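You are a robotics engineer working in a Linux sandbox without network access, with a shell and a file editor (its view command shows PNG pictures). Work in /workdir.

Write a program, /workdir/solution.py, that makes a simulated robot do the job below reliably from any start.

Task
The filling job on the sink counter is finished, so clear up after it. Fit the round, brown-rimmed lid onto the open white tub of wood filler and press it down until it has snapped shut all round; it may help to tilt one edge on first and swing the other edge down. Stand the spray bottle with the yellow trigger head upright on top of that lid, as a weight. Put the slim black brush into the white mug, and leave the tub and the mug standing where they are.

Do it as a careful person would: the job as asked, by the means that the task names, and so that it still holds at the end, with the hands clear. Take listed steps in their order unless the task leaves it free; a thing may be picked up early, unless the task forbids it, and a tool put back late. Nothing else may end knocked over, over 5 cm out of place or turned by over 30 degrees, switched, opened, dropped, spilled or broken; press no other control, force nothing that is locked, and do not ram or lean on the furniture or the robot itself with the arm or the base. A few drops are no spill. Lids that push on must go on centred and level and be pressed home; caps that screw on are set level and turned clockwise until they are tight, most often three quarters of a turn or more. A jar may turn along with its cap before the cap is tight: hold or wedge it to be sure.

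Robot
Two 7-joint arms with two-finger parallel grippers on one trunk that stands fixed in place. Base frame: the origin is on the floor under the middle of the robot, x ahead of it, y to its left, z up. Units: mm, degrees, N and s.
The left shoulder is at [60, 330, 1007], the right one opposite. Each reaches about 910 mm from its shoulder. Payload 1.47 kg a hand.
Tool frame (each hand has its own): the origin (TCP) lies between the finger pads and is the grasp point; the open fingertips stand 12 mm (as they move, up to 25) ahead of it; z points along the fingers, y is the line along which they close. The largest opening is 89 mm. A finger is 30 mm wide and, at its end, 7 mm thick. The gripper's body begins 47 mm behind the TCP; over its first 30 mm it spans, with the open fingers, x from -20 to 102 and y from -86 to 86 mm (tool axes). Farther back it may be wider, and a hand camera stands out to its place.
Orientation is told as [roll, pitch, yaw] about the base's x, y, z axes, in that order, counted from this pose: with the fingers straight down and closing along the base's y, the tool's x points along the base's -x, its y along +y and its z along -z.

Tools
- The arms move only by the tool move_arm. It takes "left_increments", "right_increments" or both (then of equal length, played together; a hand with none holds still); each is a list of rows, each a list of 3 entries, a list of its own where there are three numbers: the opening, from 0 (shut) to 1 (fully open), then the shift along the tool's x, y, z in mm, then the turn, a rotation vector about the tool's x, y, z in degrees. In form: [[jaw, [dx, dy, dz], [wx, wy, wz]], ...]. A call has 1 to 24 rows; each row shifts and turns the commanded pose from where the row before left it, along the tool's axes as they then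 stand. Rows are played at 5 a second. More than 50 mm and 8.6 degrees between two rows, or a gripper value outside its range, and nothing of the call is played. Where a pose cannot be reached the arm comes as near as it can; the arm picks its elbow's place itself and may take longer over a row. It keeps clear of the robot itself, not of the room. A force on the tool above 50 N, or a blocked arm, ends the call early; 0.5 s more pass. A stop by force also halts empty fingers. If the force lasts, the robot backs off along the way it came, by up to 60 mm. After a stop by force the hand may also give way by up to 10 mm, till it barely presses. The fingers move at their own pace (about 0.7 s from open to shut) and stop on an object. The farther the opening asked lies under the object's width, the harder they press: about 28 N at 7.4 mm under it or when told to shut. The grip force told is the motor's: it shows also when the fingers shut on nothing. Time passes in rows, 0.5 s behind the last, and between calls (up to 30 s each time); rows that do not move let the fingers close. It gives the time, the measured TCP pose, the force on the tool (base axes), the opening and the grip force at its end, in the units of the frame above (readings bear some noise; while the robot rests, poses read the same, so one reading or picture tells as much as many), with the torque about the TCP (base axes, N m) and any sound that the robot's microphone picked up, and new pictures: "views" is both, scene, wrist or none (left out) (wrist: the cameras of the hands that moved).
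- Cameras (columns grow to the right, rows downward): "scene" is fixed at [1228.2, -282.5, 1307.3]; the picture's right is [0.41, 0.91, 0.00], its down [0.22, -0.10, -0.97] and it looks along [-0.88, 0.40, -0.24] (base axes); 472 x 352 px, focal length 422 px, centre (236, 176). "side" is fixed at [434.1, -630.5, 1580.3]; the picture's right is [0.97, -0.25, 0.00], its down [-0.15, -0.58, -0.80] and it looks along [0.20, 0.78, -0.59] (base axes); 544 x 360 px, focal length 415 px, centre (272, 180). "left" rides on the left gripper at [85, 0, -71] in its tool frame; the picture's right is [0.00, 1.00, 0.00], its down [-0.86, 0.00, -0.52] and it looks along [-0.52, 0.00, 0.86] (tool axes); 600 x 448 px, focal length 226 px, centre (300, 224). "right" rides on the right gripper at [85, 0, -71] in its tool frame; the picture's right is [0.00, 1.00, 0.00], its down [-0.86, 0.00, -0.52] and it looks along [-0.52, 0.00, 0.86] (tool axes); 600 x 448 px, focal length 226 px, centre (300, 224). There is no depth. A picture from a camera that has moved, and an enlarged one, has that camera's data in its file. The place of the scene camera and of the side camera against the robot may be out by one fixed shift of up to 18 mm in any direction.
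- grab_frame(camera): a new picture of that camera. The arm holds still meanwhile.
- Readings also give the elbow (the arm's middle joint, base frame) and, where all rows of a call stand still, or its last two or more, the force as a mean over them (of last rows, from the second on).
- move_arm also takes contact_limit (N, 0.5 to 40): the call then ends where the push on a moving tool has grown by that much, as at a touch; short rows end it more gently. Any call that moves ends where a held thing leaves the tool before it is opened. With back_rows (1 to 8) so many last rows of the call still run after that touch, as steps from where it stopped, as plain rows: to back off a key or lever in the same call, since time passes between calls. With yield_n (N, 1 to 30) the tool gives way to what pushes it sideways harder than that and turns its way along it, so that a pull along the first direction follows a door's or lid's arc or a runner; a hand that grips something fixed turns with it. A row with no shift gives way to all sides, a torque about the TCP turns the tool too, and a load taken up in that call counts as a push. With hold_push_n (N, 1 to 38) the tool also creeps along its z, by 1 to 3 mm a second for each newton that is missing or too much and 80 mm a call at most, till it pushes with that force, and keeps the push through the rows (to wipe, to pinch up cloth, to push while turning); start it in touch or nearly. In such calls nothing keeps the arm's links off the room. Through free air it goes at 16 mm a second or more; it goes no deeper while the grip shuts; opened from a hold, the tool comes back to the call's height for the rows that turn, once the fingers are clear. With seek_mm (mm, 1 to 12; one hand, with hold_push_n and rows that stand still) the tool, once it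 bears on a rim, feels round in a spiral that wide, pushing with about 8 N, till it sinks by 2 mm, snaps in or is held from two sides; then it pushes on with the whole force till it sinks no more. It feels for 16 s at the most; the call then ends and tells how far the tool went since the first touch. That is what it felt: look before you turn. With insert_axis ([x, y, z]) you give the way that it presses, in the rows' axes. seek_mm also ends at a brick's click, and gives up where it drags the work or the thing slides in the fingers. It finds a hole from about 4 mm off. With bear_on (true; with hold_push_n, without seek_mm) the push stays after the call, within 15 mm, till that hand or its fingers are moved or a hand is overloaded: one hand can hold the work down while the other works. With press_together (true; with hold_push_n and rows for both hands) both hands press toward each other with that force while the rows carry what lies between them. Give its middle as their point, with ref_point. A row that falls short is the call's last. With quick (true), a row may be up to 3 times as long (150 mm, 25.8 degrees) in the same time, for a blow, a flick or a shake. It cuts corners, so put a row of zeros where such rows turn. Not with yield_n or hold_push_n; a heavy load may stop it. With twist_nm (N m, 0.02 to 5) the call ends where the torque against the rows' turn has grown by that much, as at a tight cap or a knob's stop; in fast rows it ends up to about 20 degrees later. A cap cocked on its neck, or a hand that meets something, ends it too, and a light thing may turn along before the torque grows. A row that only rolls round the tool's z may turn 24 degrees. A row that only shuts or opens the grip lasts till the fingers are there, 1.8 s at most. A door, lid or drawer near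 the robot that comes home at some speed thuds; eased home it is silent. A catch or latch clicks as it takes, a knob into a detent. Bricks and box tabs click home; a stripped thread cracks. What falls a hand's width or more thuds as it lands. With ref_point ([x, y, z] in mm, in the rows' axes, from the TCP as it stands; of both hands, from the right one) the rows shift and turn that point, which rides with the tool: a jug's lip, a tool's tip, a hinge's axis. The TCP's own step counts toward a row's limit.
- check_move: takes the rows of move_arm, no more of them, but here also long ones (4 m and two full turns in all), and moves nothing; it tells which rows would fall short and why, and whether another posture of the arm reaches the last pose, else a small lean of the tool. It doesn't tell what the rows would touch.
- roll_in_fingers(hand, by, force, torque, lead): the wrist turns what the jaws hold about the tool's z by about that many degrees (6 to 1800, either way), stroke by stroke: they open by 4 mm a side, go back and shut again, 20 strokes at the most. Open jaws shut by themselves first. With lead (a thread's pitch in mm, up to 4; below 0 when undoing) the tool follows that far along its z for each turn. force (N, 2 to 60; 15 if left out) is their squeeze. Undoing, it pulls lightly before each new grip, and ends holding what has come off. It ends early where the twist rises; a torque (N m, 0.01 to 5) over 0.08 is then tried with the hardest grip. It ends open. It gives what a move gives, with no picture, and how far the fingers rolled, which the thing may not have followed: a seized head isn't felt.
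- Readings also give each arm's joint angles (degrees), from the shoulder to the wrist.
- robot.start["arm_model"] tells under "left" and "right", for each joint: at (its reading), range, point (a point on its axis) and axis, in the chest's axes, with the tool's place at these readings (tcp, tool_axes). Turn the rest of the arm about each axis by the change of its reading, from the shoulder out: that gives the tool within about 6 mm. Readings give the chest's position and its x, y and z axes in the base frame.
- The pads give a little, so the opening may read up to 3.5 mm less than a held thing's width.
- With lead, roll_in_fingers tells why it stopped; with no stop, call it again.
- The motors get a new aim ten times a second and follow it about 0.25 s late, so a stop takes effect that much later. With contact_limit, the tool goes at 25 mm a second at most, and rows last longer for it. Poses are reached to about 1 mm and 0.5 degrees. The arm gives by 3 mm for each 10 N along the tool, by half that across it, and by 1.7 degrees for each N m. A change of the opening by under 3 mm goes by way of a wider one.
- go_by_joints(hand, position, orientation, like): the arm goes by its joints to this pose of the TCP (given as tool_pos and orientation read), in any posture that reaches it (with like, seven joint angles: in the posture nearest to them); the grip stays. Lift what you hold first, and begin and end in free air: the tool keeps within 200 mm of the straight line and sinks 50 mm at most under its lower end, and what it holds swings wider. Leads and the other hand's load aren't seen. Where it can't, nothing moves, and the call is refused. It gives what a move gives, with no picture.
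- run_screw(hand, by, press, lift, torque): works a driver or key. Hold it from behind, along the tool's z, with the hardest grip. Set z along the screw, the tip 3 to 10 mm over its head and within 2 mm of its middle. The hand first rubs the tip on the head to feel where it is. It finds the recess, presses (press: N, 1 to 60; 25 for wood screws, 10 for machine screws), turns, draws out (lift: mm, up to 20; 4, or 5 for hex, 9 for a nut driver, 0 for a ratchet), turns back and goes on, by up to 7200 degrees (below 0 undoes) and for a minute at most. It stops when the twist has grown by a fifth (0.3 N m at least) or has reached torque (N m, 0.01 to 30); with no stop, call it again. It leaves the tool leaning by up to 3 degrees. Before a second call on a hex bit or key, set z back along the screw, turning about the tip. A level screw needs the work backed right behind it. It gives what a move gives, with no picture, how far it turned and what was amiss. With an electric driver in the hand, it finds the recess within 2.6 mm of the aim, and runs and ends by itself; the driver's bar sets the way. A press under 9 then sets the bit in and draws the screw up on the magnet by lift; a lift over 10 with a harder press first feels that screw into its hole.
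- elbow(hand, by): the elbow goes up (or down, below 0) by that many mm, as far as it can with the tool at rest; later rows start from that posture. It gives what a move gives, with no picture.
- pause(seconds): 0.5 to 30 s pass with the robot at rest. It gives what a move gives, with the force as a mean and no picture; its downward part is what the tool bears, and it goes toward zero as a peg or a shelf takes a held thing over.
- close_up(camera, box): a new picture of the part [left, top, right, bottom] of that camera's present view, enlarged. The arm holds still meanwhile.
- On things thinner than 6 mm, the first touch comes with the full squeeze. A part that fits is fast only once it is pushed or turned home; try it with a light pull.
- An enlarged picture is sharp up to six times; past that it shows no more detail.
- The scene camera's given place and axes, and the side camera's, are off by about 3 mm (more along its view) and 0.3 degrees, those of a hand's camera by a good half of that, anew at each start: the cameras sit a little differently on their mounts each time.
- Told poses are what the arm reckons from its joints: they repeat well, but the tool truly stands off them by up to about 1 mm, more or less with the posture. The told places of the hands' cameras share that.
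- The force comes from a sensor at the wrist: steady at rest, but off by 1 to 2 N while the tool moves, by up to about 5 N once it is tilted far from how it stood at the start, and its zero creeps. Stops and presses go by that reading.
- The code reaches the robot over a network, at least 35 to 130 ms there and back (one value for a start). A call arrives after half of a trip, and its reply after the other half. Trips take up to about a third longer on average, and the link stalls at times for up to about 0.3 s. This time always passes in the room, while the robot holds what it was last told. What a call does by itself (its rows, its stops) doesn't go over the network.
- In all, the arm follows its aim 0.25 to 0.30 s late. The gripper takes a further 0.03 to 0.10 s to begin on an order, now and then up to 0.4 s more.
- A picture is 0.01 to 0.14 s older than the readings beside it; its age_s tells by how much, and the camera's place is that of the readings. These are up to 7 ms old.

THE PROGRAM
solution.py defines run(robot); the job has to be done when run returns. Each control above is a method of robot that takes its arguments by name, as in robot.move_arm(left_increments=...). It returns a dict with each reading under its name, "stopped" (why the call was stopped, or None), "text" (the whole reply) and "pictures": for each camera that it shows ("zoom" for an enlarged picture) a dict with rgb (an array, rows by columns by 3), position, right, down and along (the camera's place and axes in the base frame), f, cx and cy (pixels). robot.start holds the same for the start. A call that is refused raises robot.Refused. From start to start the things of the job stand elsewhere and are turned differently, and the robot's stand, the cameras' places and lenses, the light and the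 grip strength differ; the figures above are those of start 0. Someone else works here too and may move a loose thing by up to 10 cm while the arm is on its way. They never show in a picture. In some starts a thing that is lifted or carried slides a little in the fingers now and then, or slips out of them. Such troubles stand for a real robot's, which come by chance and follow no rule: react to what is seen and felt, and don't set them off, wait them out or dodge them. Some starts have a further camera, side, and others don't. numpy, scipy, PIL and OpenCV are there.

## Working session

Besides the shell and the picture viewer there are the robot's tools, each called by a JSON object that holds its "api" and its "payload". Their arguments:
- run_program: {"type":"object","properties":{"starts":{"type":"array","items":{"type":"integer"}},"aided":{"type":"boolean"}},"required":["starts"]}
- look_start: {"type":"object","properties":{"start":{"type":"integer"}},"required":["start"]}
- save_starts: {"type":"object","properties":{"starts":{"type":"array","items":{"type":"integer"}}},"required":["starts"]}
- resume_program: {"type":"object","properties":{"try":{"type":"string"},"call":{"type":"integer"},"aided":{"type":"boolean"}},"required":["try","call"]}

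Start 0 reads:
clock: 0.0
left_tool_pos: [295.1, 123.2, 1295.3]
left_orientation: [0.0, 0.0, -0.1]
left_ft_force: [0.0, 0.0, 0.0]
left_moment: [0.0, 0.0, 0.0]
left_opening: 89.0
left_grasp_force: 0.0
left_joint angles: [40.6, -14.1, 0.5, 74.2, 0.2, 120.0, -138.9]
left_elbow: [44.1, 342.8, 1304.0]
right_tool_pos: [352.1, -171.4, 1253.7]
right_orientation: [0.0, -0.1, 0.0]
right_ft_force: [0.0, 0.0, 0.0]
right_moment: [0.0, 0.0, 0.0]
right_opening: 89.0
right_grasp_force: 0.0
right_joint angles: [73.2, -20.7, -29.9, 84.9, -11.0, 112.8, -139.4]
right_elbow: [67.0, -396.0, 1297.0]
chest position: [-0.0, -0.1, 1006.9]
chest axes: [[1.0, 0.0004, 0.0], [-0.0004, 1.0, 0.0], [0.0, 0.0, 1.0]]
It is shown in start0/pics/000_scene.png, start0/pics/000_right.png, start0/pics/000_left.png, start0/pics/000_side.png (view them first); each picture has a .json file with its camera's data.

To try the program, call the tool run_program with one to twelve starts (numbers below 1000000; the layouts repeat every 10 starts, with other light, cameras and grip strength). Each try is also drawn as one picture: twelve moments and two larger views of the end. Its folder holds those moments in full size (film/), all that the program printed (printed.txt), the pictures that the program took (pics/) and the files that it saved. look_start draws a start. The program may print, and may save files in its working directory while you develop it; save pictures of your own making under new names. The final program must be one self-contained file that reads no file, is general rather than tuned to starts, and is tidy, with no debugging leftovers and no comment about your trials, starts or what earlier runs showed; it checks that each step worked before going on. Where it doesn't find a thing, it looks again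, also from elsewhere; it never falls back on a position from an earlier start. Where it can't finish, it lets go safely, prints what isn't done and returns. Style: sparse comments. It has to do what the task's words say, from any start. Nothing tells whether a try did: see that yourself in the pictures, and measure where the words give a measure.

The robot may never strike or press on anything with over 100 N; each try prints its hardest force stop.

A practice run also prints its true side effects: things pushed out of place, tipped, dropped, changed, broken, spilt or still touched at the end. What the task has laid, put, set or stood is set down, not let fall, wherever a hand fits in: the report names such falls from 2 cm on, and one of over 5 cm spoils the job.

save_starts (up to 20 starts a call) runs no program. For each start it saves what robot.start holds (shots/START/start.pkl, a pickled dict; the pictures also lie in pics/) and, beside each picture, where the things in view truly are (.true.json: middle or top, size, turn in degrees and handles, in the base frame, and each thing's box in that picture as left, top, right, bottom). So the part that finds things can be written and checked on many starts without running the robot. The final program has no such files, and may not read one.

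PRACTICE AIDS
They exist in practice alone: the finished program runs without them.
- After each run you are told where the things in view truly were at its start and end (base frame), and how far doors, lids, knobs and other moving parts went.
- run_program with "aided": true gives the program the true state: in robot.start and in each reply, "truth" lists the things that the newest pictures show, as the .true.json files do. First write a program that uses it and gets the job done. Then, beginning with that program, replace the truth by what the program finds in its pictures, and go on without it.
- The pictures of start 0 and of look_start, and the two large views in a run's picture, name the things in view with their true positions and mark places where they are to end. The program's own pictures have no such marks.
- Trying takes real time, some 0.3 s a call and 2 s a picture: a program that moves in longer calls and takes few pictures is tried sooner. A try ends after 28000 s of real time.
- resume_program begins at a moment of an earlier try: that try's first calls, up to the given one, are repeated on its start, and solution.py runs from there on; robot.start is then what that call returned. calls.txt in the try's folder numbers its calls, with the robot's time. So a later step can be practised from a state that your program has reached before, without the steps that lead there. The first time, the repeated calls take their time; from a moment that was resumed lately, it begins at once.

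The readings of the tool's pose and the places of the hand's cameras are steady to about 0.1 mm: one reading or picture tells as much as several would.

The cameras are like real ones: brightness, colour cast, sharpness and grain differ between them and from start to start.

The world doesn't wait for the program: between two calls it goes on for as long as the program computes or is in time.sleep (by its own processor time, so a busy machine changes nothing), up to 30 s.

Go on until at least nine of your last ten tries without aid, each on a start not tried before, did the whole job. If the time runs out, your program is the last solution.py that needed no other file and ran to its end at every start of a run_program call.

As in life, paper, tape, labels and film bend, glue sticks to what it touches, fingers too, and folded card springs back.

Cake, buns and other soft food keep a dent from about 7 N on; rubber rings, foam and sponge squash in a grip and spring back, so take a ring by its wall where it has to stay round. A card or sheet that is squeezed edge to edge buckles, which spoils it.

```bash
cd /workdir; ls -laR . | head -50; cat start0/pics/*.json; nproc; free -g; python3 -V; pip list 2>/dev/null
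```

```text
.:
total 16
drwxr-xr-x  4 agent agent 4096 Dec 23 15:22 .
drwxr-xr-x 22 root  root  4096 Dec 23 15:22 ..
drwxr-xr-x  2 agent agent 4096 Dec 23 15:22 pics
drwxr-xr-x  3 agent agent 4096 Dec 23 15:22 start0

./pics:
total 8
drwxr-xr-x 2 agent agent 4096 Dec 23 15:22 .
drwxr-xr-x 4 agent agent 4096 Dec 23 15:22 ..

./start0:
total 12
drwxr-xr-x 3 agent agent 4096 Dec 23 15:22 .
drwxr-xr-x 4 agent agent 4096 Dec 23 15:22 ..
drwxr-xr-x 2 agent agent 4096 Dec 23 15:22 pics

./start0/pics:
total 1368
drwxr-xr-x 2 agent agent   4096 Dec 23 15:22 .
drwxr-xr-x 3 agent agent   4096 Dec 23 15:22 ..
-rw-r--r-- 1 agent agent    194 Jan  1  1970 000_left.json
-rw-r--r-- 1 agent agent 359366 Jan  1  1970 000_left.png
-rw-r--r-- 1 agent agent    195 Jan  1  1970 000_right.json
-rw-r--r-- 1 agent agent 450417 Jan  1  1970 000_right.png
-rw-r--r-- 1 agent agent    197 Jan  1  1970 000_scene.json
-rw-r--r-- 1 agent agent 243993 Jan  1  1970 000_scene.png
-rw-r--r-- 1 agent agent    197 Jan  1  1970 000_side.json
-rw-r--r-- 1 agent agent 318154 Jan  1  1970 000_side.png
{"position": [210.0, 122.6, 1366.2], "right": [0.0015, 1.0, 0.0002], "down": [0.8563, -0.0013, 0.5165], "along": [0.5165, -0.0006, -0.8563], "f": 225.7, "cx": 300.0, "cy": 224.0, "age_s": 0.101}{"position": [265.7, -172.6, 1324.1], "right": [-0.0001, 1.0, 0.0005], "down": [0.8556, -0.0002, 0.5176], "along": [0.5176, 0.0004, -0.8556], "f": 225.7, "cx": 300.0, "cy": 224.0, "age_s": 0.088}{"position": [1228.2, -282.5, 1307.3], "right": [0.4106, 0.9118, 0.0], "down": [0.2214, -0.0997, -0.9701], "along": [-0.8845, 0.3983, -0.2428], "f": 421.8, "cx": 236.0, "cy": 176.0, "age_s": 0.096}{"position": [434.1, -630.5, 1580.3], "right": [0.9694, -0.2457, 0.0], "down": [-0.1462, -0.5767, -0.8038], "along": [0.1975, 0.7791, -0.5949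], "f": 414.6, "cx": 272.0, "cy": 180.0, "age_s": 0.075}2
               total        used        free      shared  buff/cache   available
Mem:               3           0           3           0           0           3
Swap:              0           0           0
Python 3.13.15
```

View /workdir/start0/pics/000_scene.png

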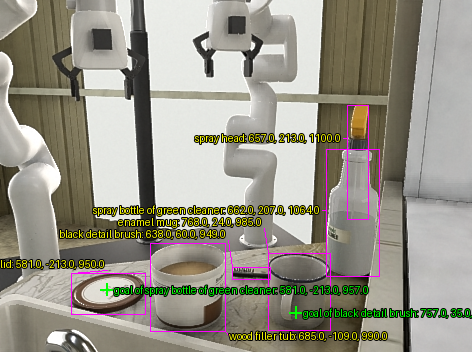

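View /workdir/start0/pics/000_right.png

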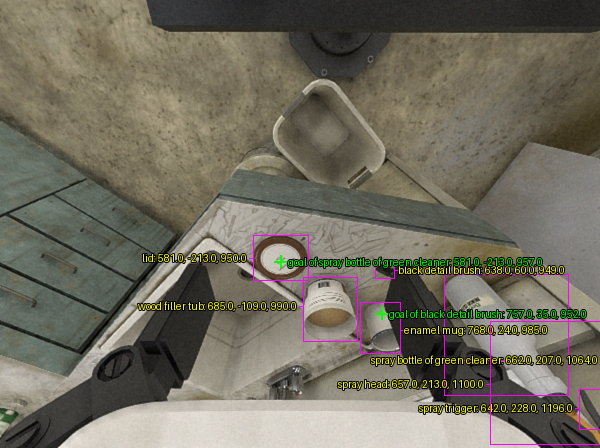

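View /workdir/start0/pics/000_left.png

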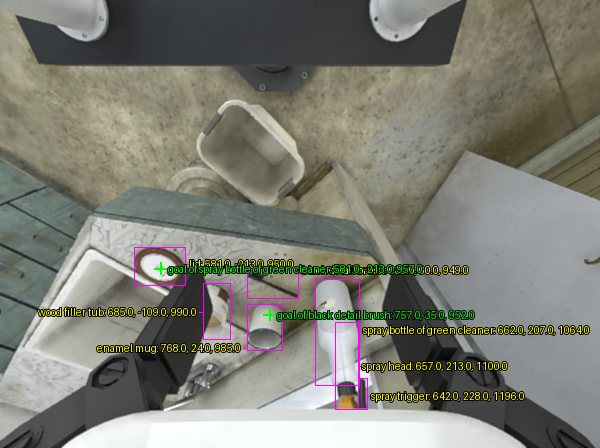

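View /workdir/start0/pics/000_side.png

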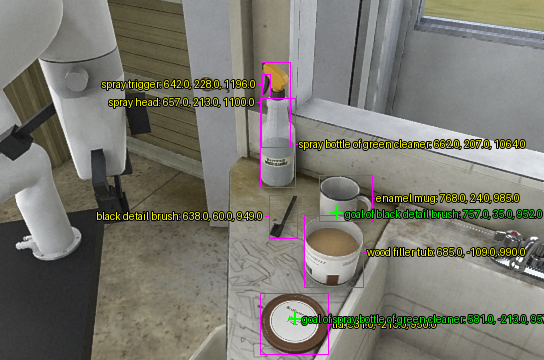

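{"api": "save_starts", "payload": {"starts": [0,1,2,3,4,5,6,7,8,9,10,11,12,13,14,15,16,17,18,19]}}

```text
shots/0: start.pkl, pics/000_scene.true.json, pics/000_right.true.json, pics/000_left.true.json, pics/000_side.true.json
shots/1: start.pkl, pics/000_scene.true.json, pics/000_right.true.json, pics/000_left.true.json, pics/000_side.true.json
shots/2: start.pkl, pics/000_scene.true.json, pics/000_right.true.json, pics/000_left.true.json, pics/000_side.true.json
shots/3: start.pkl, pics/000_scene.true.json, pics/000_right.true.json, pics/000_left.true.json, pics/000_side.true.json
shots/4: start.pkl, pics/000_scene.true.json, pics/000_right.true.json, pics/000_left.true.json, pics/000_side.true.json
shots/5: start.pkl, pics/000_scene.true.json, pics/000_right.true.json, pics/000_left.true.json, pics/000_side.true.json
shots/6: start.pkl, pics/000_scene.true.json, pics/000_right.true.json, pics/000_left.true.json, pics/000_side.true.json
shots/7: start.pkl, pics/000_scene.true.json, pics/000_right.true.json, pics/000_left.true.json, pics/000_side.true.json
shots/8: start.pkl, pics/000_scene.true.json, pics/000_right.true.json, pics/000_left.true.json, pics/000_side.true.json
shots/9: start.pkl, pics/000_scene.true.json, pics/000_right.true.json, pics/000_left.true.json, pics/000_side.true.json
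shots/10: start.pkl, pics/000_scene.true.json, pics/000_right.true.json, pics/000_left.true.json, pics/000_side.true.json
shots/11: start.pkl, pics/000_scene.true.json, pics/000_right.true.json, pics/000_left.true.json, pics/000_side.true.json
shots/12: start.pkl, pics/000_scene.true.json, pics/000_right.true.json, pics/000_left.true.json, pics/000_side.true.json
shots/13: start.pkl, pics/000_scene.true.json, pics/000_right.true.json, pics/000_left.true.json, pics/000_side.true.json
shots/14: start.pkl, pics/000_scene.true.json, pics/000_right.true.json, pics/000_left.true.json, pics/000_side.true.json
shots/15: start.pkl, pics/000_scene.true.json, pics/000_right.true.json, pics/000_left.true.json, pics/000_side.true.json
shots/16: start.pkl, pics/000_scene.true.json, pics/000_right.true.json, pics/000_left.true.json, pics/000_side.true.json
shots/17: start.pkl, pics/000_scene.true.json, pics/000_right.true.json, pics/000_left.true.json, pics/000_side.true.json
shots/18: start.pkl, pics/000_scene.true.json, pics/000_right.true.json, pics/000_left.true.json, pics/000_side.true.json
shots/19: start.pkl, pics/000_scene.true.json, pics/000_right.true.json, pics/000_left.true.json, pics/000_side.true.json
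```

```bash
cd /workdir; ls shots/0 shots/0/pics; cat shots/0/pics/000_scene.true.json; echo; python3 -c "
import pickle
s=pickle.load(open('shots/0/start.pkl','rb'))
for k,v in s.items():
    if k=='pictures':
        for c,p in v.items(): print(c,{a:(b if a!='rgb' else b.shape) for a,b in p.items()})
    else: print(k,repr(v))
"; python3 -c "
import numpy, scipy, cv2, PIL; print(numpy.__version__, scipy.__version__, cv2.__version__, PIL.__version__)"; python3 -c "import matplotlib"; python3 -c "import sklearn"; python3 -c "import torch"
```

```text
shots/0:
pics
start.pkl

shots/0/pics:
000_left.json
000_left.png
000_left.true.json
000_right.json
000_right.png
000_right.true.json
000_scene.json
000_scene.png
000_scene.true.json
000_side.json
000_side.png
000_side.true.json
{"time_s": 0.0, "things": [{"name": "wood filler tub", "centre": [685.0, -109.0, 990.0], "size": [110.0, 110.0, 89.0], "yaw": 164.0, "tilt": 0, "foot_top_z": [945.0, 1034.0], "box": [150, 243, 225, 331]}, {"name": "spray bottle of green cleaner", "centre": [662.0, 207.0, 1064.0], "size": [84.0, 82.0, 238.0], "yaw": -45.0, "tilt": 0, "foot_top_z": [945.0, 1183.0], "box": [326, 149, 379, 276]}, {"name": "lid", "centre": [581.0, -213.0, 950.0], "size": [118.0, 118.0, 10.0], "yaw": -45.0, "tilt": 0, "foot_top_z": [945.0, 954.0], "box": [71, 273, 145, 314]}, {"name": "black detail brush", "centre": [638.0, 60.0, 949.0], "size": [147.0, 23.0, 10.0], "yaw": -123.0, "tilt": 1, "foot_top_z": [944.0, 955.0], "box": [232, 267, 270, 279]}, {"name": "enamel mug", "centre": [768.0, 24.0, 985.0], "size": [118.0, 86.0, 80.0], "yaw": -45.0, "tilt": 0, "foot_top_z": [945.0, 1025.0], "handles": [[808.0, -16.0, 996.0]], "box": [268, 253, 330, 330]}, {"name": "spray trigger", "centre": [642.0, 228.0, 1196.0], "handles":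 [[640.0, 230.0, 1184.0]], "moves": "turns", "axis": [-0.71, -0.71, 0.0], "pivot": [645.0, 225.0, 1222.0], "now": -0.0, "shut_open": [0.0, 18.0]}, {"name": "spray head", "centre": [657.0, 213.0, 1100.0], "size": [65.0, 33.0, 284.0], "yaw": -45.0, "tilt": 0, "foot_top_z": [958.0, 1242.0], "box": [347, 105, 368, 219]}]}
stopped None
text 'clock: 0.0\nleft_tool_pos: [295.1, 123.2, 1295.3]\nleft_orientation: [0.0, 0.0, -0.1]\nleft_ft_force: [0.0, 0.0, 0.0]\nleft_moment: [0.0, 0.0, 0.0]\nleft_opening: 89.0\nleft_grasp_force: 0.0\nleft_joint angles: [40.6, -14.1, 0.5, 74.2, 0.2, 120.0, -138.9]\nleft_elbow: [44.1, 342.8, 1304.0]\nright_tool_pos: [352.1, -171.4, 1253.7]\nright_orientation: [0.0, -0.1, 0.0]\nright_ft_force: [0.0, 0.0, 0.0]\nright_moment: [0.0, 0.0, 0.0]\nright_opening: 89.0\nright_grasp_force: 0.0\nright_joint angles: [73.2, -20.7, -29.9, 84.9, -11.0, 112.8, -139.4]\nright_elbow: [67.0, -396.0, 1297.0]\nchest position: [-0.0, -0.1, 1006.9]\nchest axes: [[1.0, 0.0004, 0.0], [-0.0004, 1.0, 0.0], [0.0, 0.0, 1.0]]'
clock 0.0
left_tool_pos [295.1, 123.2, 1295.3]
left_orientation [0.0, 0.0, -0.1]
left_ft_force [0.0, 0.0, 0.0]
left_moment [0.0, 0.0, 0.0]
left_opening 89.0
left_grasp_force 0.0
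left_joint angles [40.6, -14.1, 0.5, 74.2, 0.2, 120.0, -138.9]
left_elbow [44.1, 342.8, 1304.0]
right_tool_pos [352.1, -171.4, 1253.7]
right_orientation [0.0, -0.1, 0.0]
right_ft_force [0.0, 0.0, 0.0]
right_moment [0.0, 0.0, 0.0]
right_opening 89.0
right_grasp_force 0.0
right_joint angles [73.2, -20.7, -29.9, 84.9, -11.0, 112.8, -139.4]
right_elbow [67.0, -396.0, 1297.0]
chest position [-0.0, -0.1, 1006.9]
chest axes [[1.0, 0.0004, 0.0], [-0.0004, 1.0, 0.0], [0.0, 0.0, 1.0]]
scene {'position': array([1228.2, -282.5, 1307.3]), 'right': array([0.4106, 0.9118, 0.    ]), 'down': array([ 0.2214, -0.0997, -0.9701]), 'along': array([-0.8845,  0.3983, -0.2428]), 'f': 421.8, 'cx': 236.0, 'cy': 176.0, 'age_s': 0.096, 'rgb': (352, 472, 3)}
right {'position': array([ 265.7, -172.6, 1324.1]), 'right': array([-1.e-04,  1.e+00,  5.e-04]), 'down': array([ 8.556e-01, -2.000e-04,  5.176e-01]), 'along': array([ 5.176e-01,  4.000e-04, -8.556e-01]), 'f': 225.7, 'cx': 300.0, 'cy': 224.0, 'age_s': 0.088, 'rgb': (448, 600, 3)}
left {'position': array([ 210. ,  122.6, 1366.2]), 'right': array([1.5e-03, 1.0e+00, 2.0e-04]), 'down': array([ 0.8563, -0.0013,  0.5165]), 'along': array([ 5.165e-01, -6.000e-04, -8.563e-01]), 'f': 225.7, 'cx': 300.0, 'cy': 224.0, 'age_s': 0.101, 'rgb': (448, 600, 3)}
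side {'position': array([ 434.1, -630.5, 1580.3]), 'right': array([ 0.9694, -0.2457,  0.    ]), 'down': array([-0.1462, -0.5767, -0.8038]), 'along': array([ 0.1975,  0.7791, -0.5949]), 'f': 414.6, 'cx': 272.0, 'cy': 180.0, 'age_s': 0.075, 'rgb': (360, 544, 3)}
arm_model {'left': {'at': [40.6, -14.14, 0.53, 74.18, 0.16, 119.98, -138.91], 'range': [[-175.0, 175.0], [-116.0, 118.0], [-175.0, 175.0], [-3.0, 181.0], [-175.0, 175.0], [-95.0, 178.0], [-175.0, 175.0]], 'point': [[60.0, 330.0, 0.0], [60.0, 330.0, 0.0], [5.7, 376.6, 284.1], [44.0, 343.1, 296.9], [238.0, 173.0, 535.2], [238.0, 173.0, 535.2], [295.2, 123.0, 438.1]], 'axis': [[0.0, 0.0, -1.0], [0.6508, 0.7592, 0.0], [0.1855, -0.159, -0.9697], [0.6576, 0.7534, 0.0023], [-0.6519, 0.5706, -0.4995], [0.6586, 0.7525, -0.0001], [0.0003, -0.0001, 1.0]], 'slides': [False, False, False, False, False, False, False], 'tcp': [295.1, 123.0, 288.3], 'tool_axes': [[-1.0, 0.0019, 0.0003], [0.0019, 1.0, 0.0001], [-0.0003, 0.0001, -1.0]]}, 'right': {'at': [73.17, -20.72, -29.86, 84.89, -11.05, 112.83, -139.38], 'range': [[-175.0, 175.0], [-116.0, 118.0], [-175.0, 175.0], [-3.0, 181.0], [-175.0, 175.0], [-95.0, 178.0], [-175.0, 175.0]], 'point': [[60.0, -330.0, 0.0], [60.0, -330.0, 0.0], [30.0, -429.2, 274.1], [67.3, -396.0, 290.2], [294.1, -221.1, 493.4], [294.1, -221.1, 493.4], [351.9, -171.6, 396.5]], 'axis': [[0.0, 0.0, 1.0], [-0.9572, 0.2895, 0.0], [-0.1024, -0.3386, 0.9353], [-0.6953, 0.6968, 0.1761], [0.6994, 0.5997, 0.3889], [-0.6508, 0.7593, -0.0004], [0.001, 0.0003, -1.0]], 'slides': [False, False, False, False, False, False, False], 'tcp': [352.0, -171.6, 246.7], 'tool_axes': [[-1.0, 0.0003, -0.001], [0.0003, 1.0, 0.0003], [0.001, 0.0003, -1.0]]}}
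2.3.5 1.16.1 4.12.0 12.3.0Traceback (most recent call last):
  File "<string>", line 1, in <module>
    import matplotlib
ModuleNotFoundError: No module named 'matplotlib'
Traceback (most recent call last):
  File "<string>", line 1, in <module>
    import sklearn
ModuleNotFoundError: No module named 'sklearn'
Traceback (most recent call last):
  File "<string>", line 1, in <module>
    import torch
ModuleNotFoundError: No module named 'torch'
```

```bash
cd /workdir; cat > tools_truth.py <<'E'
import json,glob,pickle,numpy as np
def truth(s):
    T={}
    for f in sorted(glob.glob(f'shots/{s}/pics/*.true.json')):
        for t in json.load(open(f))['things']:
            T.setdefault(t['name'],t)
    return T
def start(s): return pickle.load(open(f'shots/{s}/start.pkl','rb'))
E
python3 -c "
from tools_truth import *
for s in range(20):
    T=truth(s); S=start(s)
    print(s, S['left_tool_pos'],S['right_tool_pos'],S['chest position'],S['pictures']['scene']['position'],S['pictures']['scene']['along'], list(S['pictures']))
    for n,t in T.items():
        if n in('spray trigger',): continue
        print('   ',n,t['centre'],t.get('size'),t.get('yaw'),t.get('tilt'),t.get('foot_top_z'),t.get('handles',''))
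"
python3 -c "
from tools_truth import *
from PIL import Image
for cam in ['scene','side','left','right']:
    ims=[start(s)['pictures'][cam]['rgb'] for s in range(20) if cam in start(s)['pictures']][:12]
    h,w,_=ims[0].shape
    M=Image.new('RGB',(w*4,h*3))
    for i,m in enumerate(ims): M.paste(Image.fromarray(m),((i%4)*w,(i//4)*h))
    M.save(f'pics/m_{cam}.png')
"
```

```text
0 [295.1, 123.2, 1295.3] [352.1, -171.4, 1253.7] [-0.0, -0.1, 1006.9] [1228.2 -282.5 1307.3] [-0.8845  0.3983 -0.2428] ['scene', 'right', 'left', 'side']
    wood filler tub [685.0, -109.0, 990.0] [110.0, 110.0, 89.0] 164.0 0 [945.0, 1034.0] 
    spray bottle of green cleaner [662.0, 207.0, 1064.0] [84.0, 82.0, 238.0] -45.0 0 [945.0, 1183.0] 
    lid [581.0, -213.0, 950.0] [118.0, 118.0, 10.0] -45.0 0 [945.0, 954.0] 
    black detail brush [638.0, 60.0, 949.0] [147.0, 23.0, 10.0] -123.0 1 [944.0, 955.0] 
    enamel mug [768.0, 24.0, 985.0] [118.0, 86.0, 80.0] -45.0 0 [945.0, 1025.0] [[808.0, -16.0, 996.0]]
    spray head [657.0, 213.0, 1100.0] [65.0, 33.0, 284.0] -45.0 0 [958.0, 1242.0] 
1 [369.3, 129.2, 1216.1] [315.3, -232.8, 1280.7] [-0.1, -0.0, 1007.0] [ 911.5 -632.3 1382.3] [-0.5339  0.7602 -0.3702] ['scene', 'right', 'left', 'side']
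    wood filler tub [685.0, -175.0, 990.0] [110.0, 110.0, 89.0] -144.0 0 [945.0, 1034.0] 
    spray bottle of green cleaner [617.0, 182.0, 1064.0] [84.0, 82.0, 238.0] -45.0 0 [945.0, 1183.0] 
    lid [535.0, -238.0, 950.0] [118.0, 118.0, 10.0] -45.0 0 [945.0, 954.0] 
    black detail brush [571.0, -26.0, 949.0] [147.0, 23.0, 10.0] 65.0 1 [944.0, 955.0] 
    enamel mug [723.0, -1.0, 985.0] [118.0, 86.0, 80.0] -45.0 0 [945.0, 1025.0] [[763.0, -42.0, 996.0]]
    spray head [612.0, 187.0, 1100.0] [65.0, 33.0, 284.0] -45.0 0 [958.0, 1242.0] 
2 [368.1, 133.2, 1216.2] [265.8, -178.2, 1327.8] [-0.0, -0.1, 1007.1] [ 148.2 -677.9 1332.5] [ 0.5022  0.8147 -0.2901] ['scene', 'right', 'left', 'side']
    wood filler tub [664.0, -128.0, 990.0] [110.0, 110.0, 89.0] 20.0 0 [945.0, 1034.0] 
    spray bottle of green cleaner [611.0, 188.0, 1064.0] [84.0, 82.0, 238.0] -45.0 0 [945.0, 1183.0] 
    lid [529.0, -232.0, 950.0] [118.0, 118.0, 10.0] -45.0 0 [945.0, 954.0] 
    black detail brush [567.0, 45.0, 949.0] [147.0, 23.0, 10.0] 87.0 1 [944.0, 955.0] 
    enamel mug [716.0, 5.0, 985.0] [118.0, 86.0, 80.0] -45.0 0 [945.0, 1025.0] [[756.0, -35.0, 996.0]]
    spray head [606.0, 194.0, 1100.0] [65.0, 33.0, 284.0] -45.0 0 [958.0, 1242.0] 
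3 [372.6, 121.6, 1216.2] [321.9, -223.2, 1240.2] [-0.1, 0.1, 1007.1] [ 281.  -844.1 1295.9] [ 0.2564  0.9416 -0.2184] ['scene', 'right', 'left', 'side']
    wood filler tub [624.0, -172.0, 990.0] [110.0, 110.0, 89.0] 120.0 0 [945.0, 1034.0] 
    spray bottle of green cleaner [572.0, 175.0, 1064.0] [84.0, 82.0, 238.0] -45.0 0 [945.0, 1183.0] 
    lid [490.0, -245.0, 950.0] [118.0, 118.0, 10.0] -45.0 0 [945.0, 954.0] 
    black detail brush [549.0, 35.0, 949.0] [147.0, 23.0, 10.0] -92.0 1 [944.0, 955.0] 
    enamel mug [740.0, -36.0, 985.0] [118.0, 86.0, 80.0] 87.0 0 [945.0, 1025.0] [[744.0, 21.0, 996.0]]
    spray head [567.0, 180.0, 1100.0] [65.0, 33.0, 284.0] -45.0 0 [958.0, 1242.0] 
4 [314.9, -58.3, 1215.5] [267.0, -377.8, 1313.9] [-0.0, 0.0, 1007.1] [  580.7 -1078.   1343.8] [-0.2438  0.919  -0.3098] ['scene', 'right', 'left', 'side']
    wood filler tub [420.0, -569.0, 990.0] [110.0, 110.0, 89.0] -90.0 0 [945.0, 1034.0] 
    spray bottle of green cleaner [615.0, -320.0, 1064.0] [84.0, 82.0, 238.0] -90.0 0 [945.0, 1183.0] 
    lid [260.0, -559.0, 950.0] [118.0, 118.0, 10.0] -90.0 0 [945.0, 954.0] 
    black detail brush [438.0, -374.0, 949.0] [147.0, 23.0, 10.0] 101.0 1 [944.0, 955.0] 
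    enamel mug [560.0, -524.0, 985.0] [118.0, 86.0, 80.0] -90.0 0 [945.0, 1025.0] [[560.0, -581.0, 996.0]]
    spray head [615.0, -313.0, 1100.0] [65.0, 33.0, 284.0] -90.0 0 [958.0, 1242.0] 
5 [308.3, 87.4, 1275.2] [347.2, -180.9, 1252.6] [-0.1, -0.0, 1007.0] [ 660.2 -826.5 1312.3] [-0.1511  0.9578 -0.2447] ['scene', 'right', 'left', 'side']
    wood filler tub [662.0, -138.0, 990.0] [110.0, 110.0, 89.0] -45.0 0 [945.0, 1034.0] 
    spray bottle of green cleaner [624.0, 175.0, 1064.0] [84.0, 82.0, 238.0] -45.0 0 [945.0, 1183.0] 
    lid [542.0, -244.0, 950.0] [118.0, 118.0, 10.0] -45.0 0 [945.0, 954.0] 
    black detail brush [548.0, 50.0, 949.0] [147.0, 23.0, 10.0] -175.0 1 [944.0, 955.0] 
    enamel mug [768.0, -23.0, 985.0] [118.0, 86.0, 80.0] 89.0 0 [945.0, 1025.0] [[770.0, 34.0, 996.0]]
    spray head [619.0, 180.0, 1100.0] [65.0, 33.0, 284.0] -45.0 0 [958.0, 1242.0] 
6 [373.8, 117.3, 1215.9] [266.6, -177.5, 1329.3] [0.1, -0.1, 1007.1] [1133.7 -451.1 1478.6] [-0.7342  0.4995 -0.4599] ['scene', 'right', 'left', 'side']
    wood filler tub [654.0, -139.0, 990.0] [110.0, 110.0, 89.0] -31.0 0 [945.0, 1034.0] 
    spray bottle of green cleaner [630.0, 169.0, 1064.0] [84.0, 82.0, 238.0] -45.0 0 [945.0, 1183.0] 
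    lid [546.0, -249.0, 950.0] [118.0, 118.0, 10.0] -45.0 0 [945.0, 954.0] 
    black detail brush [584.0, -13.0, 949.0] [147.0, 23.0, 10.0] 62.0 1 [944.0, 955.0] 
    enamel mug [771.0, -32.0, 985.0] [118.0, 86.0, 80.0] 100.0 0 [945.0, 1025.0] [[761.0, 24.0, 996.0]]
    spray head [625.0, 174.0, 1100.0] [65.0, 33.0, 284.0] -45.0 0 [958.0, 1242.0] 
7 [384.4, 73.3, 1216.0] [275.9, -163.2, 1305.7] [0.0, -0.0, 1007.1] [  78.1 -565.3 1459. ] [ 0.6691  0.6163 -0.4153] ['scene', 'right', 'left', 'side']
    wood filler tub [714.0, -143.0, 990.0] [110.0, 110.0, 89.0] 45.0 0 [945.0, 1034.0] 
    spray bottle of green cleaner [695.0, 175.0, 1064.0] [84.0, 82.0, 238.0] -45.0 0 [945.0, 1183.0] 
    lid [613.0, -245.0, 950.0] [118.0, 118.0, 10.0] -45.0 0 [945.0, 954.0] 
    black detail brush [658.0, -60.0, 949.0] [147.0, 23.0, 10.0] 51.0 1 [944.0, 955.0] 
    enamel mug [774.0, 27.0, 985.0] [118.0, 86.0, 80.0] -42.0 0 [945.0, 1025.0] [[816.0, -11.0, 996.0]]
    spray head [690.0, 180.0, 1100.0] [65.0, 33.0, 284.0] -45.0 0 [958.0, 1242.0] 
8 [308.2, 90.2, 1294.3] [340.9, -193.5, 1240.2] [0.0, 0.0, 1007.0] [1036.1 -936.7 1516. ] [-0.5059  0.7734 -0.382 ] ['scene', 'right', 'left', 'side']
    wood filler tub [628.0, -175.0, 990.0] [110.0, 110.0, 89.0] -45.0 0 [945.0, 1034.0] 
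    spray bottle of green cleaner [590.0, 138.0, 1064.0] [84.0, 82.0, 238.0] -45.0 0 [945.0, 1183.0] 
    lid [508.0, -281.0, 950.0] [118.0, 118.0, 10.0] -45.0 0 [945.0, 954.0] 
    black detail brush [563.0, -109.0, 949.0] [147.0, 23.0, 10.0] 43.0 1 [944.0, 955.0] 
    enamel mug [695.0, -44.0, 985.0] [118.0, 86.0, 80.0] -45.0 0 [945.0, 1025.0] [[735.0, -84.0, 996.0]]
    spray head [585.0, 143.0, 1100.0] [65.0, 33.0, 284.0] -45.0 0 [958.0, 1242.0] 
9 [302.2, 106.3, 1293.6] [284.9, -147.0, 1275.4] [0.1, -0.1, 1007.0] [1051.2 -550.  1373.2] [-0.6887  0.6451 -0.331 ] ['scene', 'right', 'left', 'side']
    wood filler tub [625.0, -143.0, 990.0] [110.0, 110.0, 89.0] 166.0 0 [945.0, 1034.0] 
    spray bottle of green cleaner [578.0, 181.0, 1064.0] [84.0, 82.0, 238.0] -45.0 0 [945.0, 1183.0] 
    lid [496.0, -240.0, 950.0] [118.0, 118.0, 10.0] -45.0 0 [945.0, 954.0] 
    black detail brush [570.0, 19.0, 949.0] [147.0, 23.0, 10.0] 65.0 1 [944.0, 955.0] 
    enamel mug [728.0, 4.0, 985.0] [118.0, 86.0, 80.0] 118.0 0 [945.0, 1025.0] [[701.0, 54.0, 996.0]]
    spray head [572.0, 186.0, 1100.0] [65.0, 33.0, 284.0] -45.0 0 [958.0, 1242.0] 
10 [301.3, 108.4, 1272.2] [336.5, -200.6, 1216.4] [-0.2, 0.1, 1007.0] [ 911.8 -957.8 1591.8] [-0.3263  0.8362 -0.4407] ['scene', 'right', 'left', 'side']
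    wood filler tub [685.0, -109.0, 990.0] [110.0, 110.0, 89.0] 164.0 0 [945.0, 1034.0] 
    spray bottle of green cleaner [662.0, 207.0, 1064.0] [84.0, 82.0, 238.0] -45.0 0 [945.0, 1183.0] 
    lid [581.0, -213.0, 950.0] [118.0, 118.0, 10.0] -45.0 0 [945.0, 954.0] 
    black detail brush [638.0, 60.0, 949.0] [147.0, 23.0, 10.0] -123.0 1 [944.0, 955.0] 
    enamel mug [768.0, 24.0, 985.0] [118.0, 86.0, 80.0] -45.0 0 [945.0, 1025.0] [[808.0, -16.0, 996.0]]
    spray head [657.0, 213.0, 1100.0] [65.0, 33.0, 284.0] -45.0 0 [958.0, 1242.0] 
11 [307.4, 89.9, 1270.9] [319.7, -226.0, 1246.8] [0.0, -0.1, 1006.9] [1109.  -441.4 1361.8] [-0.7736  0.5397 -0.332 ] ['scene', 'right', 'left', 'side']
    wood filler tub [685.0, -174.0, 990.0] [110.0, 110.0, 89.0] -143.0 0 [945.0, 1034.0] 
    spray bottle of green cleaner [617.0, 182.0, 1064.0] [84.0, 82.0, 238.0] -45.0 0 [945.0, 1183.0] 
    lid [535.0, -238.0, 950.0] [118.0, 118.0, 10.0] -45.0 0 [945.0, 954.0] 
    black detail brush [571.0, -26.0, 949.0] [147.0, 23.0, 10.0] 65.0 1 [944.0, 955.0] 
    enamel mug [723.0, -1.0, 985.0] [118.0, 86.0, 80.0] -45.0 0 [945.0, 1025.0] [[763.0, -41.0, 996.0]]
    spray head [612.0, 187.0, 1100.0] [65.0, 33.0, 284.0] -45.0 0 [958.0, 1242.0] 
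12 [383.4, 83.6, 1216.2] [271.3, -170.2, 1292.7] [-0.2, -0.2, 1007.0] [ 861.1 -623.4 1441.2] [-0.4828  0.7477 -0.4558] ['scene', 'right', 'left', 'side']
    wood filler tub [664.0, -128.0, 990.0] [110.0, 110.0, 89.0] 20.0 0 [945.0, 1034.0] 
    spray bottle of green cleaner [611.0, 188.0, 1064.0] [84.0, 82.0, 238.0] -45.0 0 [945.0, 1183.0] 
    lid [529.0, -232.0, 950.0] [118.0, 118.0, 10.0] -45.0 0 [945.0, 954.0] 
    black detail brush [567.0, 45.0, 949.0] [147.0, 23.0, 10.0] 87.0 1 [944.0, 955.0] 
    enamel mug [716.0, 5.0, 985.0] [118.0, 86.0, 80.0] -45.0 0 [945.0, 1025.0] [[756.0, -35.0, 996.0]]
    spray head [606.0, 194.0, 1100.0] [65.0, 33.0, 284.0] -45.0 0 [958.0, 1242.0] 
13 [379.7, 96.0, 1215.8] [285.5, -145.5, 1310.8] [-0.1, 0.0, 1006.9] [ 818.9 -767.1 1359.6] [-0.377   0.8748 -0.3042] ['scene', 'right', 'left', 'side']
    wood filler tub [624.0, -172.0, 990.0] [110.0, 110.0, 89.0] 120.0 0 [945.0, 1034.0] 
    spray bottle of green cleaner [572.0, 175.0, 1064.0] [84.0, 82.0, 238.0] -45.0 0 [945.0, 1183.0] 
    lid [490.0, -245.0, 950.0] [118.0, 118.0, 10.0] -45.0 0 [945.0, 954.0] 
    black detail brush [549.0, 35.0, 949.0] [147.0, 23.0, 10.0] -92.0 1 [944.0, 955.0] 
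    enamel mug [740.0, -36.0, 985.0] [118.0, 86.0, 80.0] 87.0 0 [945.0, 1025.0] [[744.0, 21.0, 996.0]]
    spray head [567.0, 180.0, 1100.0] [65.0, 33.0, 284.0] -45.0 0 [958.0, 1242.0] 
14 [319.7, -21.3, 1216.2] [175.5, -269.1, 1332.1] [-0.0, -0.1, 1007.0] [  389.8 -1092.3  1376.4] [-0.0274  0.928  -0.3716] ['scene', 'right', 'left', 'side']
    wood filler tub [420.0, -569.0, 990.0] [110.0, 110.0, 89.0] -90.0 0 [945.0, 1034.0] 
    spray bottle of green cleaner [615.0, -320.0, 1064.0] [84.0, 82.0, 238.0] -90.0 0 [945.0, 1183.0] 
    lid [260.0, -559.0, 950.0] [118.0, 118.0, 10.0] -90.0 0 [945.0, 954.0] 
    black detail brush [438.0, -374.0, 949.0] [147.0, 23.0, 10.0] 101.0 1 [944.0, 955.0] 
    enamel mug [560.0, -524.0, 985.0] [118.0, 86.0, 80.0] -90.0 0 [945.0, 1025.0] [[560.0, -581.0, 996.0]]
    spray head [615.0, -312.0, 1100.0] [65.0, 33.0, 284.0] -90.0 0 [958.0, 1242.0] 
15 [372.9, 119.3, 1216.0] [287.4, -141.7, 1317.0] [0.0, 0.1, 1007.1] [1086.6 -572.8 1364.4] [-0.6743  0.6664 -0.3182] ['scene', 'right', 'left', 'side']
    wood filler tub [662.0, -139.0, 990.0] [110.0, 110.0, 89.0] -45.0 0 [945.0, 1034.0] 
    spray bottle of green cleaner [624.0, 175.0, 1064.0] [84.0, 82.0, 238.0] -45.0 0 [945.0, 1183.0] 
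    lid [542.0, -245.0, 950.0] [118.0, 118.0, 10.0] -45.0 0 [945.0, 954.0] 
    black detail brush [548.0, 50.0, 949.0] [147.0, 23.0, 10.0] -175.0 1 [944.0, 955.0] 
    enamel mug [768.0, -23.0, 985.0] [118.0, 86.0, 80.0] 89.0 0 [945.0, 1025.0] [[770.0, 34.0, 996.0]]
    spray head [619.0, 180.0, 1100.0] [65.0, 33.0, 284.0] -45.0 0 [958.0, 1242.0] 
16 [384.6, 77.3, 1215.7] [320.9, -223.9, 1271.1] [0.1, -0.1, 1006.9] [ 126.1 -753.1 1275.3] [ 0.5163  0.833  -0.1991] ['scene', 'right', 'left', 'side']
    wood filler tub [654.0, -139.0, 990.0] [110.0, 110.0, 89.0] -31.0 0 [945.0, 1034.0] 
    spray bottle of green cleaner [630.0, 169.0, 1064.0] [84.0, 82.0, 238.0] -45.0 0 [945.0, 1183.0] 
    lid [546.0, -249.0, 950.0] [118.0, 118.0, 10.0] -45.0 0 [945.0, 954.0] 
    black detail brush [584.0, -13.0, 949.0] [147.0, 23.0, 10.0] 62.0 1 [944.0, 955.0] 
    enamel mug [771.0, -32.0, 985.0] [118.0, 86.0, 80.0] 100.0 0 [945.0, 1025.0] [[761.0, 24.0, 996.0]]
    spray head [625.0, 175.0, 1100.0] [65.0, 33.0, 284.0] -45.0 0 [958.0, 1242.0] 
17 [379.8, 95.2, 1215.8] [260.1, -187.1, 1320.6] [-0.0, 0.0, 1007.1] [ 675.2 -794.7 1382.7] [-0.2013  0.9158 -0.3476] ['scene', 'right', 'left', 'side']
    wood filler tub [714.0, -143.0, 990.0] [110.0, 110.0, 89.0] 45.0 0 [945.0, 1034.0] 
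    spray bottle of green cleaner [695.0, 175.0, 1064.0] [84.0, 82.0, 238.0] -45.0 0 [945.0, 1183.0] 
    lid [613.0, -245.0, 950.0] [118.0, 118.0, 10.0] -45.0 0 [945.0, 954.0] 
    black detail brush [658.0, -60.0, 949.0] [147.0, 23.0, 10.0] 51.0 1 [944.0, 955.0] 
    enamel mug [774.0, 27.0, 985.0] [118.0, 86.0, 80.0] -42.0 0 [945.0, 1025.0] [[816.0, -11.0, 996.0]]
    spray head [690.0, 180.0, 1100.0] [65.0, 33.0, 284.0] -45.0 0 [958.0, 1242.0] 
18 [387.2, 56.0, 1216.1] [253.8, -195.4, 1338.1] [-0.1, -0.0, 1007.0] [ 155.5 -740.6 1281.4] [ 0.4469  0.8646 -0.2298] ['scene', 'right', 'left', 'side']
    wood filler tub [628.0, -175.0, 990.0] [110.0, 110.0, 89.0] -45.0 0 [945.0, 1034.0] 
    spray bottle of green cleaner [590.0, 138.0, 1064.0] [84.0, 82.0, 238.0] -45.0 0 [945.0, 1183.0] 
    lid [508.0, -281.0, 950.0] [118.0, 118.0, 10.0] -45.0 0 [945.0, 954.0] 
    black detail brush [563.0, -109.0, 949.0] [147.0, 23.0, 10.0] 43.0 1 [944.0, 955.0] 
    enamel mug [695.0, -45.0, 985.0] [118.0, 86.0, 80.0] -45.0 0 [945.0, 1025.0] [[735.0, -85.0, 996.0]]
    spray head [585.0, 143.0, 1100.0] [65.0, 33.0, 284.0] -45.0 0 [958.0, 1242.0] 
19 [384.7, 73.5, 1216.3] [277.5, -160.0, 1293.4] [-0.0, 0.1, 1006.9] [1188.8 -334.8 1357.6] [-0.8657  0.3988 -0.3025] ['scene', 'right', 'left', 'side']
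    wood filler tub [625.0, -143.0, 990.0] [110.0, 110.0, 89.0] 166.0 0 [945.0, 1034.0] 
    spray bottle of green cleaner [578.0, 181.0, 1064.0] [84.0, 82.0, 238.0] -45.0 0 [945.0, 1183.0] 
    lid [496.0, -240.0, 950.0] [118.0, 118.0, 10.0] -45.0 0 [945.0, 954.0] 
    black detail brush [570.0, 19.0, 949.0] [147.0, 23.0, 10.0] 65.0 1 [944.0, 955.0] 
    enamel mug [728.0, 4.0, 985.0] [118.0, 86.0, 80.0] 118.0 0 [945.0, 1025.0] [[701.0, 54.0, 996.0]]
    spray head [572.0, 186.0, 1100.0] [65.0, 33.0, 284.0] -45.0 0 [958.0, 1242.0] 
```

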